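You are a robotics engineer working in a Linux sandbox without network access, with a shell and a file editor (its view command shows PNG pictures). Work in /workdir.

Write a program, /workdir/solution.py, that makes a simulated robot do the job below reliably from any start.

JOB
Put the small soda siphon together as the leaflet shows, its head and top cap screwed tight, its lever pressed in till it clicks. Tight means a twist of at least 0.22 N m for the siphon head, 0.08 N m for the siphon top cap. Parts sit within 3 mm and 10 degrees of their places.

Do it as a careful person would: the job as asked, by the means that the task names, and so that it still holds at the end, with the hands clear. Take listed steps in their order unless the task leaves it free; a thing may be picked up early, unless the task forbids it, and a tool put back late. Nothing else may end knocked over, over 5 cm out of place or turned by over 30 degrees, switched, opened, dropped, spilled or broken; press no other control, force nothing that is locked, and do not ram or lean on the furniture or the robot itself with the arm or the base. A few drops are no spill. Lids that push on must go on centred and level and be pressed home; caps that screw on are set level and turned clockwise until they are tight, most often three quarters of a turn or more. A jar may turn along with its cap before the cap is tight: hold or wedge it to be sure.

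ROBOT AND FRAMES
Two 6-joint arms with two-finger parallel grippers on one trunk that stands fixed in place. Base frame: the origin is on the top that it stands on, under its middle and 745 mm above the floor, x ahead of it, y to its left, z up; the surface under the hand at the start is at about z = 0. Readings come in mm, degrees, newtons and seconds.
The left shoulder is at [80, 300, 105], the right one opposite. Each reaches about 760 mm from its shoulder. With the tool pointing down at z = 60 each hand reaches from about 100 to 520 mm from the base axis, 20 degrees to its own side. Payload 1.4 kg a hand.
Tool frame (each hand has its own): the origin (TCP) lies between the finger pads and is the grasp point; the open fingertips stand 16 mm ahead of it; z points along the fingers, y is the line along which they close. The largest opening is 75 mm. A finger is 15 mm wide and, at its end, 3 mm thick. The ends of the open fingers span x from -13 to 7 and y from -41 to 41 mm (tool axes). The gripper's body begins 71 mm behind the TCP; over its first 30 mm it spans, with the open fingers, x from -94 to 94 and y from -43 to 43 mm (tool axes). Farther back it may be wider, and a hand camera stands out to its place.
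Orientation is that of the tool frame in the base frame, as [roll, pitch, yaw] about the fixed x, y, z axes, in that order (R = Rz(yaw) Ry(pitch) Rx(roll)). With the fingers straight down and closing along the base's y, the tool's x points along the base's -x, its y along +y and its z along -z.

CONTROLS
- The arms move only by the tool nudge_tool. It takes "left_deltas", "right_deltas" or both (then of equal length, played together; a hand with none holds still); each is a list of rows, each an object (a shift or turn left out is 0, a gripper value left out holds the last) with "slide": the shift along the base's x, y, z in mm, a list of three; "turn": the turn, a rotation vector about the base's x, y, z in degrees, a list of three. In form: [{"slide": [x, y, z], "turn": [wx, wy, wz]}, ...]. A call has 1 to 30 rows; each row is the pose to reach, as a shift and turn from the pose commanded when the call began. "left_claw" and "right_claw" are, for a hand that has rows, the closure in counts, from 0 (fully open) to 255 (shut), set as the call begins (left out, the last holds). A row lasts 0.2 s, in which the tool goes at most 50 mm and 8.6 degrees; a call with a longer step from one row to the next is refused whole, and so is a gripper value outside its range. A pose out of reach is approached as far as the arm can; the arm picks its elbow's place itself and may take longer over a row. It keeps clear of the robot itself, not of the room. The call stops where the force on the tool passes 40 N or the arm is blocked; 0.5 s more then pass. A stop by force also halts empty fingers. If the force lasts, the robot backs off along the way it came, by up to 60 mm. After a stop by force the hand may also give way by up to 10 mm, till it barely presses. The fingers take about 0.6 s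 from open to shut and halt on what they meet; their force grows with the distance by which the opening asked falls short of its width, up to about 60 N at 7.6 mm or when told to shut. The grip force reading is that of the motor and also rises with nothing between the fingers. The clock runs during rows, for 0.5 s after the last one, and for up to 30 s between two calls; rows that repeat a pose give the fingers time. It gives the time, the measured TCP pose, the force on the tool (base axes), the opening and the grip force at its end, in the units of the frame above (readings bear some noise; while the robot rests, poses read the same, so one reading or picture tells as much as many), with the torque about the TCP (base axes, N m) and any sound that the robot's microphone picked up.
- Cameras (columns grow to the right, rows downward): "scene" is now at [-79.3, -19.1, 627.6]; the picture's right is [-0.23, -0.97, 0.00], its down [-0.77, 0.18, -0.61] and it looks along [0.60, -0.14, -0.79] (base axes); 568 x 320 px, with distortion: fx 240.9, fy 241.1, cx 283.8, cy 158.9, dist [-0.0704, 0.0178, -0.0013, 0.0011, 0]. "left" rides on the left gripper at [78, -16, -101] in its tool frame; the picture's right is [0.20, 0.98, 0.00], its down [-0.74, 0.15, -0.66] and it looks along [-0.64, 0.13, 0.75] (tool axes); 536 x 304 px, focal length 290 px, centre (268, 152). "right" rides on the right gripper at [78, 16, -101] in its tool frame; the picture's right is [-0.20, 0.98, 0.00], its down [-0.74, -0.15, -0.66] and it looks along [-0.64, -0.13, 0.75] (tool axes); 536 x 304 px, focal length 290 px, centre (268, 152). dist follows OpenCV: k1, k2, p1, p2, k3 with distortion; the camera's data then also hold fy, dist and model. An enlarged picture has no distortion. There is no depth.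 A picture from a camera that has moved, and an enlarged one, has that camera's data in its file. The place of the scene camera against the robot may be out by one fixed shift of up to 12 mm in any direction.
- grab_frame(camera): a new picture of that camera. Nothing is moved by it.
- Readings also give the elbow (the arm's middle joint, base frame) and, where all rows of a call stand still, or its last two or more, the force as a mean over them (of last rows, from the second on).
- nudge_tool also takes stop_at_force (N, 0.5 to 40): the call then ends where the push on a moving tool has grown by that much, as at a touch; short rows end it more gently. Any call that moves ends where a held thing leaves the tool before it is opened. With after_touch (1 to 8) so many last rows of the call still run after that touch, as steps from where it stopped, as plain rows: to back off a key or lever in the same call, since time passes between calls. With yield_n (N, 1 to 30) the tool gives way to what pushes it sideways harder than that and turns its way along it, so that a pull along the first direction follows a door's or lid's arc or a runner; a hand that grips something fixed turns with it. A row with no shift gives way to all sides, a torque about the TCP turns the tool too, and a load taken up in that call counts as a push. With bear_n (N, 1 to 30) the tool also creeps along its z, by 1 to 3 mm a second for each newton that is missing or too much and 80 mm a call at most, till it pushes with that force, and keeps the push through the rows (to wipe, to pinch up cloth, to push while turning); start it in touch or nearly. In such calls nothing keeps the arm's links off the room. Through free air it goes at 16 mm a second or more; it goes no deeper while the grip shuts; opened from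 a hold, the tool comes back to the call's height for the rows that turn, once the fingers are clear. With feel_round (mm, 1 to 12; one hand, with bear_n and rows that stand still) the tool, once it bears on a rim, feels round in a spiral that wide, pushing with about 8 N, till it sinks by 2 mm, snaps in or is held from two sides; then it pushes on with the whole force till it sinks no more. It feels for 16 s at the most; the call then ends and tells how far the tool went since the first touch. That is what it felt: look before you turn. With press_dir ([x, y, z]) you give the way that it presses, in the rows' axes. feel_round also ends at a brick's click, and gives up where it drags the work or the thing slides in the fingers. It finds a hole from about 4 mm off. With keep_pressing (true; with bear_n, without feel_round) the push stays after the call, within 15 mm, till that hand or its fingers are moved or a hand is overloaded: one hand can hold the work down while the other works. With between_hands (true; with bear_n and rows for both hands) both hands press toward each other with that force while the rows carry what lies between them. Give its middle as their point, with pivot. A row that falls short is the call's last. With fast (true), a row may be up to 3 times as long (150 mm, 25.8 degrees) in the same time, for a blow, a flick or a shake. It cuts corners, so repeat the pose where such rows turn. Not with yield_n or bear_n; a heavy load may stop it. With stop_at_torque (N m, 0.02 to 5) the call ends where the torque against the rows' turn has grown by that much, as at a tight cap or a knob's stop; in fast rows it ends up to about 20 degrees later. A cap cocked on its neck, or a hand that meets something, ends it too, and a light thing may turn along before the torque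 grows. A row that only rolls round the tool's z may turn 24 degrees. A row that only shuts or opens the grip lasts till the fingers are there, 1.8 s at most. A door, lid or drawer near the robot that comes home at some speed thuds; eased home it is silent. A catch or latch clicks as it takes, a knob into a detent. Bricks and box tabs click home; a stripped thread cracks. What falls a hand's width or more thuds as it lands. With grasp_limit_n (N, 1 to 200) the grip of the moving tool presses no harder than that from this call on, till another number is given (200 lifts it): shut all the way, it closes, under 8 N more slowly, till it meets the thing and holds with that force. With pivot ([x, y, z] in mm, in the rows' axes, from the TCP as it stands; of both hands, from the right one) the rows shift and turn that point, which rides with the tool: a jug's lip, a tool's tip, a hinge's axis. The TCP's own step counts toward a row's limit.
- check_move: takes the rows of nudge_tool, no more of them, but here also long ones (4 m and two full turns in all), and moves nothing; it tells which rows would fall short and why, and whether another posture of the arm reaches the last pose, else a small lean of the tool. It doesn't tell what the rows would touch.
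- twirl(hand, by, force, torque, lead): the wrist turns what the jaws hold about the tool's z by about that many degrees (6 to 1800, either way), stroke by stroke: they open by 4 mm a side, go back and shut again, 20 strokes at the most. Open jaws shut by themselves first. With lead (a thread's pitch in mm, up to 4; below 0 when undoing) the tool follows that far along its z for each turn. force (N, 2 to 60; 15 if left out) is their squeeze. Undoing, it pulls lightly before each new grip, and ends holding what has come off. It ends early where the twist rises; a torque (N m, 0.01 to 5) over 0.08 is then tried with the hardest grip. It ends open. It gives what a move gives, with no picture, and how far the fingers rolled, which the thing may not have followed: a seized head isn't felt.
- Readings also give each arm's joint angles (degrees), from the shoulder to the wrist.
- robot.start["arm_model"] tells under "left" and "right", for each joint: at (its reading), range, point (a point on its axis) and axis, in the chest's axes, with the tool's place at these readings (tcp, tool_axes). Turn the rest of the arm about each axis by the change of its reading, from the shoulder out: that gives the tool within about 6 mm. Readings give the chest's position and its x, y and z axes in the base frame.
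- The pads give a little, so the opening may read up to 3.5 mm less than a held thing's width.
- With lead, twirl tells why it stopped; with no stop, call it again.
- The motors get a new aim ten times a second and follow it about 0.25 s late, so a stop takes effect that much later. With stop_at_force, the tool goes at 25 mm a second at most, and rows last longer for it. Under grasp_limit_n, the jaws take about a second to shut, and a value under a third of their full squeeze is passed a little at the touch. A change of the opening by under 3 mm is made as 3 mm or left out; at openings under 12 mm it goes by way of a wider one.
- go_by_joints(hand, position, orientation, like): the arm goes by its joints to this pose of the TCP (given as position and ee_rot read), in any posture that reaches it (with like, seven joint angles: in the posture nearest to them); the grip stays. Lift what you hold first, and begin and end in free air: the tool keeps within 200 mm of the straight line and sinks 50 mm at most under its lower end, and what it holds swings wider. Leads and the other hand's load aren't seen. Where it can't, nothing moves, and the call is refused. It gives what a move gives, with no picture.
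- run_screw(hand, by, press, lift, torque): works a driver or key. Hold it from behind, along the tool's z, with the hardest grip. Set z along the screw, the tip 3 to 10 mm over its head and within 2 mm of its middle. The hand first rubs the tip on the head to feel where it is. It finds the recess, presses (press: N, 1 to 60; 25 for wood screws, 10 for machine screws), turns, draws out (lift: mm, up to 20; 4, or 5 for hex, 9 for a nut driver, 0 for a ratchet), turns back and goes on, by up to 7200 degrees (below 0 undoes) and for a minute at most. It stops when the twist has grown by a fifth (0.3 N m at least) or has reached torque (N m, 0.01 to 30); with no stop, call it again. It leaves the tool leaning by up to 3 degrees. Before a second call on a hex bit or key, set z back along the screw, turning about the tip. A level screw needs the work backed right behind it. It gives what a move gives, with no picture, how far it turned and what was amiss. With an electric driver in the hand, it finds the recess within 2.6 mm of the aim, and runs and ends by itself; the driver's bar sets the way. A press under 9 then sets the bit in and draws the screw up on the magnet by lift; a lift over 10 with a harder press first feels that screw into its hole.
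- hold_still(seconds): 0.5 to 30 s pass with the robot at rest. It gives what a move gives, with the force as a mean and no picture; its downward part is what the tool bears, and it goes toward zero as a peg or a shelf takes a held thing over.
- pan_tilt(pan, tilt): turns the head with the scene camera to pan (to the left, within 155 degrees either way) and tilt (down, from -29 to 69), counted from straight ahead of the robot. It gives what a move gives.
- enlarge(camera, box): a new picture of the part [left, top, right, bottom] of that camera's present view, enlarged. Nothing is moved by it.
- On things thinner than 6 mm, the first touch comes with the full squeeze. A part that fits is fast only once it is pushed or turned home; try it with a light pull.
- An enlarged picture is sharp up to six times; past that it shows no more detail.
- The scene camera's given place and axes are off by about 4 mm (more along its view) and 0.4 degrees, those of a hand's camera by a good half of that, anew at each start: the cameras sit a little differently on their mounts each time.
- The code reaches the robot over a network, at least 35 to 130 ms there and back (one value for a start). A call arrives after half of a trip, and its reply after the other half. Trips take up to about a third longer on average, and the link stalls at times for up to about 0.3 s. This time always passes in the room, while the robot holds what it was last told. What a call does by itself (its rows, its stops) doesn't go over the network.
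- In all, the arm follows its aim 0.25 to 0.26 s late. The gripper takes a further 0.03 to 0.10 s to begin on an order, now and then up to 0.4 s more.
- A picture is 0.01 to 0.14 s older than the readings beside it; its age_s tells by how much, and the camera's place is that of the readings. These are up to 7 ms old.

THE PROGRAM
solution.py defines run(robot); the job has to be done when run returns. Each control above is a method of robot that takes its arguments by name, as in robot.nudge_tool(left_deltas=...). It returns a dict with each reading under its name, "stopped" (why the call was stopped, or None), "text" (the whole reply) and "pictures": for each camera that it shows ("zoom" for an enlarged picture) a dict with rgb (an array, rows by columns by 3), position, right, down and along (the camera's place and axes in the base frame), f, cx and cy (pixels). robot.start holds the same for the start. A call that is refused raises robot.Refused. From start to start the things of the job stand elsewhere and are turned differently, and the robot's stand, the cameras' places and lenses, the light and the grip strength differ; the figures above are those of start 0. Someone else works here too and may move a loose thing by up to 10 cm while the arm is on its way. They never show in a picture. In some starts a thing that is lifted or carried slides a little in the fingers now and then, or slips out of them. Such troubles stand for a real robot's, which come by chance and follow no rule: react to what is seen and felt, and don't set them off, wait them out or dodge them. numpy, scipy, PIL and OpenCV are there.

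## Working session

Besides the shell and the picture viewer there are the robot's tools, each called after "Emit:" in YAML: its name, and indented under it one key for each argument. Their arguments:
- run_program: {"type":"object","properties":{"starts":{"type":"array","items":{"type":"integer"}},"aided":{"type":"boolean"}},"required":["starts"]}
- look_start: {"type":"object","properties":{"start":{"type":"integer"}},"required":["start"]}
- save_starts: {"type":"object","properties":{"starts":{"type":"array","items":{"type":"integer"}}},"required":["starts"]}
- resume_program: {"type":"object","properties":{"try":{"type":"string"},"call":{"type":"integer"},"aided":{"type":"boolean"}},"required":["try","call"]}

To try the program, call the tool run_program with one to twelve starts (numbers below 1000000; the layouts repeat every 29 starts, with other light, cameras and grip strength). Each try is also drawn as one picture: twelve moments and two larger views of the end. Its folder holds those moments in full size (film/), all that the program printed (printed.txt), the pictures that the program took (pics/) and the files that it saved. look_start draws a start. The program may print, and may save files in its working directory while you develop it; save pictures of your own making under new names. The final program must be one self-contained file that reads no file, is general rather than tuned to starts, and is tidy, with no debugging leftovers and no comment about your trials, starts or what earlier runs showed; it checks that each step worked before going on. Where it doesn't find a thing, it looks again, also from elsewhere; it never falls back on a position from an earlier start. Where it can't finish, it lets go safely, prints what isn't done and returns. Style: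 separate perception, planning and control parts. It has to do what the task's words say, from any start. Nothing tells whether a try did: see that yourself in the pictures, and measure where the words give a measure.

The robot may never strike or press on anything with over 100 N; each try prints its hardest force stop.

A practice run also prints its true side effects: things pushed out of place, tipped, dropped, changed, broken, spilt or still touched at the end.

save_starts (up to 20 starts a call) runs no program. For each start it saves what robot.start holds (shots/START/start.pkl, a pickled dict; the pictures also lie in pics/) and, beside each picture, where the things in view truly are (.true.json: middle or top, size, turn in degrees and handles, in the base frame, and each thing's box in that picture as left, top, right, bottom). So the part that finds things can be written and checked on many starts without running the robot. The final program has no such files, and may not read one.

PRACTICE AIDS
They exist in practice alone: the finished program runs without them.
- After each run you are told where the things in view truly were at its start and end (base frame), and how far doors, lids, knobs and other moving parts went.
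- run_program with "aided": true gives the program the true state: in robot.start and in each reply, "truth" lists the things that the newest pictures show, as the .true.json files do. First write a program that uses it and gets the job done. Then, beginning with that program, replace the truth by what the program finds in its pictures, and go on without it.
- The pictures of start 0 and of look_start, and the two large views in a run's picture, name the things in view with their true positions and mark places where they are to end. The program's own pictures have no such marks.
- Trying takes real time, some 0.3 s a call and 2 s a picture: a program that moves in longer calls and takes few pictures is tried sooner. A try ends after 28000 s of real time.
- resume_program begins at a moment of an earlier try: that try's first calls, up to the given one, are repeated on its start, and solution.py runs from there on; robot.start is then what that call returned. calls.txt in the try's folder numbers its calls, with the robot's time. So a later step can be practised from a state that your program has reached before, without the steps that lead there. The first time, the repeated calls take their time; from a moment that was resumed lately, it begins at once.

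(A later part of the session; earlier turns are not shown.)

```bash
cd /workdir && cat src/h_plan.py
```

```text
# =====================================================================================
# Planning: grasps, postures and places
# =====================================================================================

TABLE = Planes([0, 0, 1, 0])
Option = collections.namedtuple('Option', 'merit hand plan')
Grasp = collections.namedtuple('Grasp', 'part tool lean dislike sequel', defaults=[None])


def best_first(options):
    return sorted(options, key=lambda option: -option.merit)


def top_merit(options):
    return max((option.merit for option in options), default=-99.0)


def wariness(tried, hand, T):
    """How much less a tool pose is worth because a hand has been tried near it before."""
    return 7 * sum(hand is earlier and np.all(np.less(gap(T, there), (40, 25))) for earlier, there in tried)


def grasp_pose(part, spin, lean):
    """The tool's pose in a part's frame."""
    rotation = hand_rotation(spin, lean)
    return pose(part.grip - rotation @ part.depth, rotation)


def fitting_grasps(thing):
    """Grasps by which a thing can be taken as it lies, and fitted. At a negative lean the hand's camera cannot watch that."""
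    up, found = thing.T[2, :3], []
    if thing.name == 'lever':
        spins = [(0, 0), (180, 0)]
    elif thing.standing:
        spins = [(spin - heading(thing.T[:3, 0]), 0) for spin in range(0, 360, 15)]
    else:
        spins = [(heading(up) + side + roll, abs(roll) / 3) for side in (0, 180) for roll in (0, 10, -10, 20, -20)]
    for way in [thing.part] + [way for way in SPARE_GRIPS if way.name == thing.name and way.leans]:
        if thing.standing:
            leans = [(lean, 1.5 * k + 8 * (way is not thing.part)) for k, lean in enumerate(way.leans)]
        else:
            leans = [(lean, abs(lean - 65) / 10) for lean in range(min(way.leans), 110, 8)]
        leans += [(-lean, dislike + (6 if thing.name in ('bottle', 'tube') else 25)) for lean, dislike in leans]
        found += [Grasp(way, grasp_pose(way, spin, lean), lean, dislike + more) for spin, more in spins
                  for lean, dislike in leans]
    return [grasp for grasp in found if up @ grasp.tool[:3, 2] < -0.2]


def shifting_grasps(thing):
    """Grasps, spare ones too, by which a thing can at least be moved. Tilted ones reach into narrow places."""
    inward = thing.T[:3, :3].T
    along = inward[0 if thing.name == 'lever' else 2]
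    rolls = (0,) if thing.name == 'lever' or abs(along[2]) > 0.98 else (0, 10, -10, 20, -20)
    ways, found = [thing.part] + [way for way in SPARE_GRIPS if way.name == thing.name], []
    for way, yaw, roll in itertools.product(ways, range(0, 360, 15), rolls):
        turn = inward @ rot(along * roll) @ rot_z(heading(along) + yaw)
        if np.all(np.abs(turn[:, 1]) <= np.add(way.slant, 1e-6)):
            slopes = [(lean, 0) for lean in range(-72, 73, 8)]
            slopes += list(itertools.product(range(-36, 37, 8), (10, -10))) if len(rolls) == 1 and way is not thing.part else []
            for lean, tilt in slopes:
                R = turn @ rot_x(tilt) @ hand_rotation(0, lean)
                if angle_between(R[:, 2], -EZ) <= way.steepest:
                    place = way.grip - R @ way.depth + inward[:, 2] * way.opening * abs(tilt) / 130
                    found.append(Grasp(way, pose(place, R), lean, abs(roll) / 3 + abs(tilt) + 2 * (way is not thing.part)))
    return found


def snags(grasp):
    """Whether the closing fingers would meet a wider place of the thing than the one that they are to grip."""
    x, y, z, radius = moved_balls(inv(grasp.tool), grasp.part.body.balls).T
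    section = np.sqrt(np.maximum(radius ** 2 - np.maximum(grasp.part.width / 2 + 2.5 - np.abs(y), 0) ** 2, 0))
    outside = np.max([x - 6.3, z - 15, 0.65 * (z - 15) - 0.76 * (x + 7.7)], 0)
    return bool(np.any((section > 0) & (outside < section + 2.5)))


def dragging_grasps(thing, course):
    """Poses from which the shut fingers, tips at the table, push or draw a thing along a heading."""
    part, found = Part(thing.name, 0, (0, 0, 0), (0, 0, 0), 0, opening=3.0), []
    fingers, own = hand_balls('left', part.opening), Balls(moved_balls(thing.T, thing.body.balls))
    for side, lean, tilt in itertools.product((90, -90), (-32, -24, -12, 0, 15, 30, 45), (-20, 0, 12, 24, 34)):
        T = pose(thing.centre * (1, 1, 0), rot(direction(course + 90) * tilt) @ hand_rotation(course + side, lean))
        T = shifted(T, -T[:3, :3] @ (0, 0, 14))
        balls = moved_balls(T, fingers)
        rise, backs = 2.0 - np.min(balls[:, 2] - balls[:, 3]), np.arange(10.0, 70, 2)
        room = own.distance(balls[:, :3] + rise * EZ - backs[:, None, None] * direction(course)) - balls[:, 3]
        for k in np.flatnonzero(room.min(1) > 3)[:1] if rise < 9 else ():
            tool, touch = shifted(T, rise * EZ - backs[k] * direction(course)), balls[np.argmin(room[k]), 2] + rise
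            found.append(Grasp(part, inv(thing.T) @ tool, lean, abs(tilt + 5) / 4 + abs(lean) / 15 + touch / 2, direction(course) * 55))
    return found


def backed(T, distance):
    """A tool pose drawn back from what it grips, along its fingers and, near the table, a little upward."""
    return shifted(T, distance * unit((0.4 if T[2, 3] < 125 else 0.0) * EZ - T[:3, 2]))


def tipped(hand, rest, tilt):
    """A resting pose of a hand's load, tilted to make the fingers steeper, and just clear of the table; or None if it hangs high."""
    if not tilt:
        return rest
    thing = hand.load
    T = pose(rotation=rot(tilt * unit(cross((rest @ inv(thing.in_hand))[:3, 2], -EZ)))) @ rest
    load, tool = moved_balls(T, thing.body.balls), moved_balls(T @ inv(thing.in_hand), hand_balls(hand.side, thing.part.opening))
    low, lowest = np.min(load[:, 2] - load[:, 3]), np.min(tool[:, 2] - tool[:, 3])
    return shifted(T, EZ * (4 - min(low, lowest))) if low - lowest < 22 else None


def swung(centre, A, B, t):
    """A pose between two others, on the way round an arm's base."""
    swing = heading(B[:3, 3] - centre) - heading(A[:3, 3] - centre)
    return turned(blend(A, turned(B, rot_z(-swing), centre), t), rot_z(t * swing), centre)


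def slot_heading(world):
    return heading(world.bottle.T[:3, 0]) + 180


def in_reach(space, choices, least=4.0):
    """Those of some (tag, poses) that the arm can reach, as (tag, first posture, joint margin, gap to each obstacle)."""
    kept, margin = [], functools.partial(joint_margin, space.model.side)
    for tag, poses in choices:
        joints = list(itertools.takewhile(lambda q: margin(q) >= least, map(space.model.joints_for, poses)))
        if len(joints) == len(poses):
            kept.append((tag, joints))
    if not kept:
        return []
    gaps = np.split(space.gaps(np.vstack([joints for _, joints in kept])),
                    np.cumsum([len(joints) for _, joints in kept]))
    return [(tag, joints[0], min(map(margin, joints)), each.min(0)) for (tag, joints), each in zip(kept, gaps)]


def longest_run(values, free):
    labels, count = ndimage.label(free)
    return values[labels == 1 + np.argmax(np.bincount(labels)[1:])] if count else values[:0]


class Planner:
    """Chooses postures that the arms can reach and that keep clear of everything known."""

    def __init__(self, world, hands):
        self.world, self.hands = world, hands

    @property
    def site(self):
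        return self.world.bottle.T[:3, 3] * (1, 1, 0)

    def space(self, hand, opening=None, ignore=(), busy=None):
        """What a hand, as it is or empty at an opening, must keep clear of: first the table, last any busy balls."""
        world = self.world
        obstacles = [(TABLE, 0), (world.ground, 8), (BASE_COLUMN[other(hand.side)], 5),
                     (BASE_BLOCK[other(hand.side)], 23)]
        obstacles += [(solid, 7) for solid in TRUNK] + [(Planes(wall), 12) for wall in world.ground.walls]
        obstacles += [(Balls(balls), margin) for balls, margin in world.obstacles(ignore)]
        if busy is not None:
            obstacles.append((Balls(busy), 8))
        return Space(hand.model, hand.balls() if opening is None else hand_balls(hand.side, opening), obstacles)

    def at_siphon(self, hand, part, opening):
        """The space of a hand that works on top of the siphon."""
        space = self.space(hand, opening, ('bottle', part.name))
        space.obstacles.append((Column(self.site, 35, 135), 0))
        return space

    def matings(self, hand, part, in_hand, spins=None):
        """Ways to bring a held part down on the siphon. The plan is the heading of the part's x and the tool's pose."""
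        tools = [(spin, pose(self.site + part.release * EZ, rot_z(spin)) @ inv(in_hand))
                 for spin in (np.arange(0, 360, 10) + heading(in_hand[2, :3]) if spins is None else spins)]
        choices = [((spin, tool), [tool, shifted(tool, EZ * (part.gates[0] - part.release + 14)), backed(tool, 35)])
                   for spin, tool in tools]
        found = []
        for (spin, tool), _, margin, gaps in in_reach(self.at_siphon(hand, part, part.opening), choices):
            aside = abs(wrap(heading(tool[:3, 2] - tool[:3, 0]) - heading(tool[:3, 3] - ARM_BASE[hand.side])))
            if gaps.min() > 4:
                found.append(Option(min(margin, 15) + min(gaps.min(), 20) / 2 - aside / 30, hand, (spin, tool)))
        return list(itertools.dropwhile(lambda option: not self.posts(hand, part, option.plan[1]), best_first(found)))

    def fittable(self, part):
        """Whether a hand could fit a part, with the siphon where it stands."""
        return any(self.matings(hand, part, inv(grasp_pose(part, 0, lean))) for hand in self.hands.values()
                   for lean in part.leans)

    def posts(self, hand, part, tool, blind=None):
        """Lookouts from which the other hand can watch a hand bring a part down till its tool is at a pose."""
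        rises = np.linspace(0, part.gates[0] - part.release + 14, 4)
        postures = [hand.model.joints_for(shifted(tool, EZ * rise)) for rise in rises]
        if any(joints is None for joints in postures):
            return []
        centres, radii = arm_balls(hand.model, np.array(postures), hand_balls(hand.side, part.width))
        busy = np.c_[centres.reshape(-1, 3), np.tile(radii, len(centres))]
        watcher, point = self.hands[other(hand.side)], self.site + EZ * (part.gates[0] + 3)
        return (self.lookouts(watcher, point, (30, 45, 60), (185, 215), 10, busy, blind)
                or self.lookouts(watcher, point, (30, 45, 60), (260,), 10, busy, blind))

    def grips(self, thing, fitting=True):
        """Ways to pick a thing up from where it lies. The plan is a grasp."""
        found, candidates = [], (fitting_grasps if fitting else shifting_grasps)(thing)
        for hand, part in itertools.product(self.hands.values(), {grasp.part: None for grasp in candidates}):
            tools = [(grasp, thing.T @ grasp.tool) for grasp in candidates if grasp.part is part]
            choices = [(grasp, [T, backed(T, 25), backed(T, part.standoff), shifted(T, EZ * part.lift)])
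                       for grasp, T in tools]
            for grasp, joints, margin, gaps in in_reach(self.space(hand, part.opening, (thing.name,)), choices):
                room = gaps[1:].min()
                if gaps[0] > -2.5 and room > -6:
                    merit = min(margin, 15) + np.interp(room, (-6, 1, 12, 30), (-25, 1, 14.4, 18)) + np.interp(gaps[0], (-2.5, -1, 1), (-12, -1, 1))
                    strain = abs(joints[5]) / 40 + max(0.0, outreach(hand.side, joints) - 560) / 15
                    found.append(Option(merit - grasp.dislike - strain - 20 * snags(grasp), hand, grasp))
        return best_first(found)

    def picks(self, thing, spins=None):
        """The grips with which a thing can also be fitted, at any of some headings."""
        found, onward = [], {}
        for merit, hand, grasp in self.grips(thing):
            key = hand.side, grasp.lean, spins and round(grasp.tool[0, 2], 2)
            if key not in onward:
                onward[key] = self.matings(hand, thing.part, inv(grasp.tool), spins)
            if onward[key]:
                found.append(Option(merit + onward[key][0].merit / 2, hand, grasp))
        return best_first(found)

    def room_at(self, thing, points):
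        """The distance from some points to the table's edge or to anything but one thing."""
        others = Balls(np.vstack([ROBOT_BALLS] + [self.world.balls_of(one) for one in self.world.loose() if one is not thing]))
        return np.minimum(others.distance(points), self.world.ground.lookup(self.world.ground.inset, points) - 10)

    def free_places(self, thing):
        """Points of the table between the arms, each with the room that a thing has there."""
        points = np.array([(x, y, 0) for x in range(200, 461, 20) for y in range(-200, 201, 20)], float)
        return points, self.room_at(thing, points + 15 * EZ)

    def put_downs(self, hand, grasp, poses):
        """Those of some poses on the table at which a hand can let go of what it has grasped."""
        part = grasp.part
        choices = [(T, [T @ grasp.tool, backed(T @ grasp.tool, part.standoff), shifted(T @ grasp.tool, EZ * part.lift)])
                   for T in poses]
        return best_first(Option(min(margin, 15) + min(gaps[1:].min(), 20) / 2, hand, T) for T, _, margin, gaps
                          in in_reach(self.space(hand, part.opening, (part.name,)), choices) if gaps[0] > -1.5
                          and gaps[1:].min() > 5)

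    def riddances(self, hand):
        """Poses at which a hand can let go of its load: handy ones on the table, or else ones from which it topples into these."""
        thing = hand.load
        body, grasp = thing.body, Grasp(thing.part, inv(thing.in_hand), 0, 0)
        points, room = self.free_places(thing)
        order = np.argsort(np.linalg.norm(points - (290, 0, 0), axis=1) / 5 - np.minimum(room, 130))
        for tilt, rest in itertools.product(range(0, 100, 10), body.handy):
            rolls = range(0, 360, 30) if body.round and abs(rest[2, 2]) < 0.99 else (0,)
            poses = [tipped(hand, rest @ pose(rotation=rot_z(roll)), tilt) for roll in rolls]
            poses = [pose(rotation=rot_z(yaw)) @ T for T in poses if T is not None for yaw in range(0, 360, 20)]
            for place in points[order[:60:6]]:
                placed = [shifted(T, (place - apply(T, body.centre)) * (1, 1, 0)) for T in poses]
                placed = [T for T in placed if self.room_at(thing, apply(T, body.balls[:, :3])).min() > 25]
                found = self.put_downs(hand, grasp, placed)
                if found:
                    return found
        return []

    def turnovers(self, thing):
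        """Grips with which a thing can be turned over, the farther the better."""
        return best_first(option._replace(merit=option.merit - angle_between(option.plan.tool[:3, 2], -EZ) / 2 - (option.plan.lean < 0) * 3)
                          for option in self.grips(thing, fitting=False))

    def drags(self, thing):
        """Ways to move a thing that cannot be gripped to where it has more room. The grasp's sequel is the hand's stroke."""
        def ease(move):
            world = self.world.supposing(thing.name, shifted(thing.T, move))
            grips, point = Planner(world, self.hands).grips(world.things[thing.name],
                                                            fitting=False), thing.centre + move
            room = min(self.room_at(thing, point[None])[0],
                       90) - max(380, min(norm(point - base) for base in ARM_BASE.values())) / 2
            return room / 3 + (min(grips[0].merit, 25) if grips else -25)

        found, now = [], ease(np.zeros(3))
        for course in range(0, 360, 15):
            clear = self.room_at(thing, thing.centre + np.outer((25, 50), direction(course))).min() > min(thing.body.radius, self.room_at(thing, thing.centre[None])[0] - 5)
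            gain = ease(50 * direction(course)) - now if clear else 0
            grasps = dragging_grasps(thing, course) if gain > 4 else []
            choices = [(grasp, [T, backed(T, 25), backed(T, 50), shifted(T, grasp.sequel / 2), shifted(T, grasp.sequel), backed(shifted(T, grasp.sequel), 50)])
                       for grasp, T in ((grasp, thing.T @ grasp.tool) for grasp in grasps)]
            for hand in self.hands.values():
                found += [Option(gain / 2 + min(margin, 10) + min(gaps[1:].min(), 12) * 1.5 - grasp.dislike, hand, grasp)
                          for grasp, _, margin, gaps in in_reach(self.space(hand, 3.0, (thing.name,)), choices)
                          if gaps[1:].min() > -2]
        return best_first(found)

    def resettings(self, thing):
        """Grips with which a thing can be set down elsewhere, to be picked better. The grasp's sequel is its new pose."""
        points, room = self.free_places(thing)
        order = np.argsort(np.linalg.norm(points - (300, 0, 0), axis=1) / 5 - np.minimum(room, 130))
        places = [points[order[0]]] + [points[k] for k in order[:100] if norm(points[k] - points[order[0]]) > 120][:1]
        grips = self.grips(thing, fitting=False)
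        grips = [grip for hand in self.hands.values() for grip in [one for one in grips if one.hand is hand][:4]]
        found = []
        for place, turn in itertools.product(places, range(0, 360, 30)):
            T = shifted(turned(thing.T, rot_z(turn), thing.centre), (place - thing.centre) * (1, 1, 0))
            ways = [(grip, way) for grip in grips for way in self.put_downs(grip.hand, grip.plan, [T])]
            world = self.world.supposing(thing.name, T)
            for after in Planner(world, self.hands).picks(world.things[thing.name])[:1] if ways else []:
                found += [Option(grip.merit + way.merit / 2 + after.merit, grip.hand, grip.plan._replace(sequel=T))
                          for grip, way in ways]
        return best_first(found)

    def carries(self, site):
        """Grips with which the bottle can be carried low to a site. The grasp's sequel is the list of its poses on the way."""
        bottle, found, beside = self.world.bottle, [], unit(cross(EZ, site - self.site))
        for merit, hand, grasp in [grip for grip in self.grips(bottle) if grip.plan.part is bottle.part
                                   or not self.world.fitted][:24]:
            space, base = self.space(hand, grasp.part.width, ('bottle',)), ARM_BASE[hand.side]
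            space.hand = np.vstack([space.hand, moved_balls(inv(grasp.tool), self.world.own_balls(bottle))])
            needed = np.minimum(space.gaps(hand.model.joints_for(bottle.T @ grasp.tool))[0] - 2, 8)
            swing = heading(site - base) - heading(self.site - base)
            turns = swing + np.array(sorted(range(-90, 91, 15), key=abs))
            ends = self.put_downs(hand, grasp, [pose(site, rot_z(turn) @ bottle.T[:3, :3]) for turn in turns])
            for height, bow, end in itertools.product((bottle.part.lift, 65), (0, 50, -50, 100, -100), ends[:3]):
                route = [shifted(swung(base, bottle.T, end.plan, t), 4 * t * (1 - t) * bow * beside + height * EZ)
                         for t in np.linspace(0, 1, 3 + int((norm(site - self.site) + abs(swing) + abs(bow)) / 25))]
                if any(np.all(gaps > needed)
                       for *_, gaps in in_reach(space, [(None, [T @ grasp.tool for T in route])])):
                    found.append(Option(merit + end.merit / 2 - height / 8 - abs(bow) / 50, hand, grasp._replace(sequel=route)))
                    break
            if len(found) >= 6:
                break
        return best_first(found)

    def prospects(self, site):
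        """How well the rest of the job would go with the bottle at a site."""
        world = self.world.supposing('bottle', pose(site, self.world.bottle.T[:3, :3]))
        planner, merits = Planner(world, self.hands), []
        for name in ORDER:
            thing = world.things[name]
            if name not in world.fitted and thing.T is not None:
                options = planner.picks(thing)
                merit = options[0].merit if options else -20
                if merit < 18:
                    merit = max([merit] + [min(18, option.merit) for option in planner.grips(thing, fitting=False)[:1]])
                merits.append(merit)
                thing.T = None
            if name == 'head':
                merits += [option.merit for option in planner.screwings(thing.part)[:1]] or [-40]
        return float(np.minimum(merits, 30).sum() - 30 * len(merits) - max(0.0, norm(site - (310, 0, 0)) - 100) / 8)

    def best_site(self):
        """The place for the bottle at which the job should go best. It may be the present one."""
        best = self.prospects(self.site) + 4, self.site
        for site in self.sites()[:10]:
            if best[0] > -3:
                break
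            merit = self.prospects(site)
            if merit > best[0] and self.carries(site):
                best = merit, site
        return best[1]

    def sites(self):
        """Places for the bottle between the two arms, the likeliest first."""
        points, room = self.free_places(self.world.bottle)
        merits = np.minimum(room, 120) - np.hypot(points[:, 0] - 310, 1.3 * points[:, 1]) / 2 - np.linalg.norm(points - self.site, axis=1) / 20
        found = []
        for k in np.argsort(-merits):
            if room[k] > 50 and all(norm(points[k] - site) > 35 for site in found):
                found.append(points[k])
        return found

    def turning_pose(self, part, height, yaw):
        return pose(self.site + height * EZ) @ grasp_pose(part, yaw, 45)

    def sweeps(self, hand, part):
        """The headings, in clockwise order, at which a hand can grip a part on the siphon to turn it, and its postures there."""
        yaws = heading(self.site - ARM_BASE[hand.side]) + np.arange(110, -111, -5)
        choices = [(k, [self.turning_pose(part, part.seat, yaw), backed(self.turning_pose(part, part.release, yaw), 35)]) for k, yaw in enumerate(yaws)]
        free, postures = np.zeros(len(yaws), bool), np.zeros((len(yaws), 6))
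        for k, joints, _, gaps in in_reach(self.at_siphon(hand, part, part.opening), choices, 6.0):
            free[k], postures[k] = gaps.min() > 8, joints
        run = longest_run(np.arange(len(yaws)), free)
        return yaws[run], postures[run]

    def screwings(self, part):
        """Ways for one hand to turn a part while the other holds the bottle. The plan is the holder's pose and the headings."""
        found = []
        for hand in self.hands.values():
            holder = self.hands[other(hand.side)]
            yaws, postures = self.sweeps(hand, part)
            if len(yaws) < 8:
                continue
            centres, radii = arm_balls(hand.model, postures, hand_balls(hand.side, part.opening))
            holds = [pose(self.site + 104 * EZ - R @ (0, 0, 9), R)
                     for R in (hand_rotation(yaw, 85) for yaw in range(-180, 180, 10))]
            for hold, joints, margin, gaps in in_reach(self.space(holder, 75, ('bottle', part.name)),
                                                       [(T, [T, backed(T, 28), backed(T, 60)]) for T in holds]):
                if gaps[0] > 0 and gaps[1:].min() > 3:
                    arm = arm_balls(holder.model, joints, hand_balls(holder.side, 75))
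                    run = longest_run(yaws, (Balls(np.c_[arm[0][0], arm[1]]).distance(centres) - radii).min(1) > 10)
                    if len(run) >= 8:
                        spare = max(0, len(run) - 23) // 2
                        merit = min(len(run), 25) * 0.6 + min(margin, 15) * 0.6 + min(gaps[1:].min(), 16) / 2
                        found.append(Option(merit, hand, (hold, run[spare], run[-1 - spare])))
        return best_first(found)

    def rests(self, hand, shun=None):
        """A posture out of the way, also of some balls to be shunned."""
        outward = 1 if hand.side == 'left' else -1
        postures = np.array([(outward * swing, *rest) for swing in (0, 25, 50, 80, -20) for rest in TUCKED[:3]], float)
        clearance = self.space(hand, busy=shun).gaps(postures)[:, :-1].min(1)
        return postures[np.argmax(np.minimum(clearance, 45) - 0.7 * np.arange(len(postures)))]

    def vantages(self, hand):
        """Free postures all round an arm's base from which its camera looks down on the table."""
        bends = itertools.product((-25, -10, 5, 25), (60, 85, 105, 118, 128), (83,), (-25, 0, 25), range(-90, 91, 45))
        bends = [bend for bend in bends if 115 < forward(hand.side, (0, *bend))[2, 3] < 330]
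        postures = np.array([(swing, *bend) for bend in bends for swing in range(-140, 141, 20)], float)
        gaps = self.space(hand, 75).gaps(postures)
        return postures[(gaps[:, :-1].min(1) > 25) & (gaps[:, -1] > 5)]

    def lookouts(self, hand, point, leans, distances, least, busy=None, blind=None):
        """Postures from which a hand's camera sees a point past a busy arm and, if one is given, across a blind direction."""
        choices = []
        for yaw, lean, distance in itertools.product(range(-180, 180, 15), leans, distances):
            rotation, sight = hand_rotation(yaw, lean), hand_rotation(yaw, lean + 24)[:, 2]
            choices.append(((yaw, lean, distance, sight), [pose(point - distance * sight - rotation @ (78, 0, -101), rotation)]))
        screens = [self.world.balls_of(thing) for thing in self.world.loose() if norm((thing.centre - point)[:2]) > 30]
        screen = Balls(np.vstack([ROBOT_BALLS] + screens + ([] if busy is None else [busy])))
        found = []
        for (yaw, lean, distance, sight), joints, margin, gaps in in_reach(self.space(hand, 75, busy=busy), choices):
            if gaps[:-1].min() > least and gaps[-1] > 5:
                clear = screen.distance(point - np.linspace(25, distance, 14)[:, None] * sight).min()
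                across = 0 if blind is None else 30 * abs(math.sin(math.radians(yaw - blind)))
                merit = across + min(gaps[:-1].min() - least, 20) / 3 + min(margin, 10) / 2 + min(clear, 12)
                found.append(Option(merit - distance / 15 - abs(lean - np.mean(leans)) / 10 - abs(joints[5]) / 40, hand, joints))
        return best_first(found)
```

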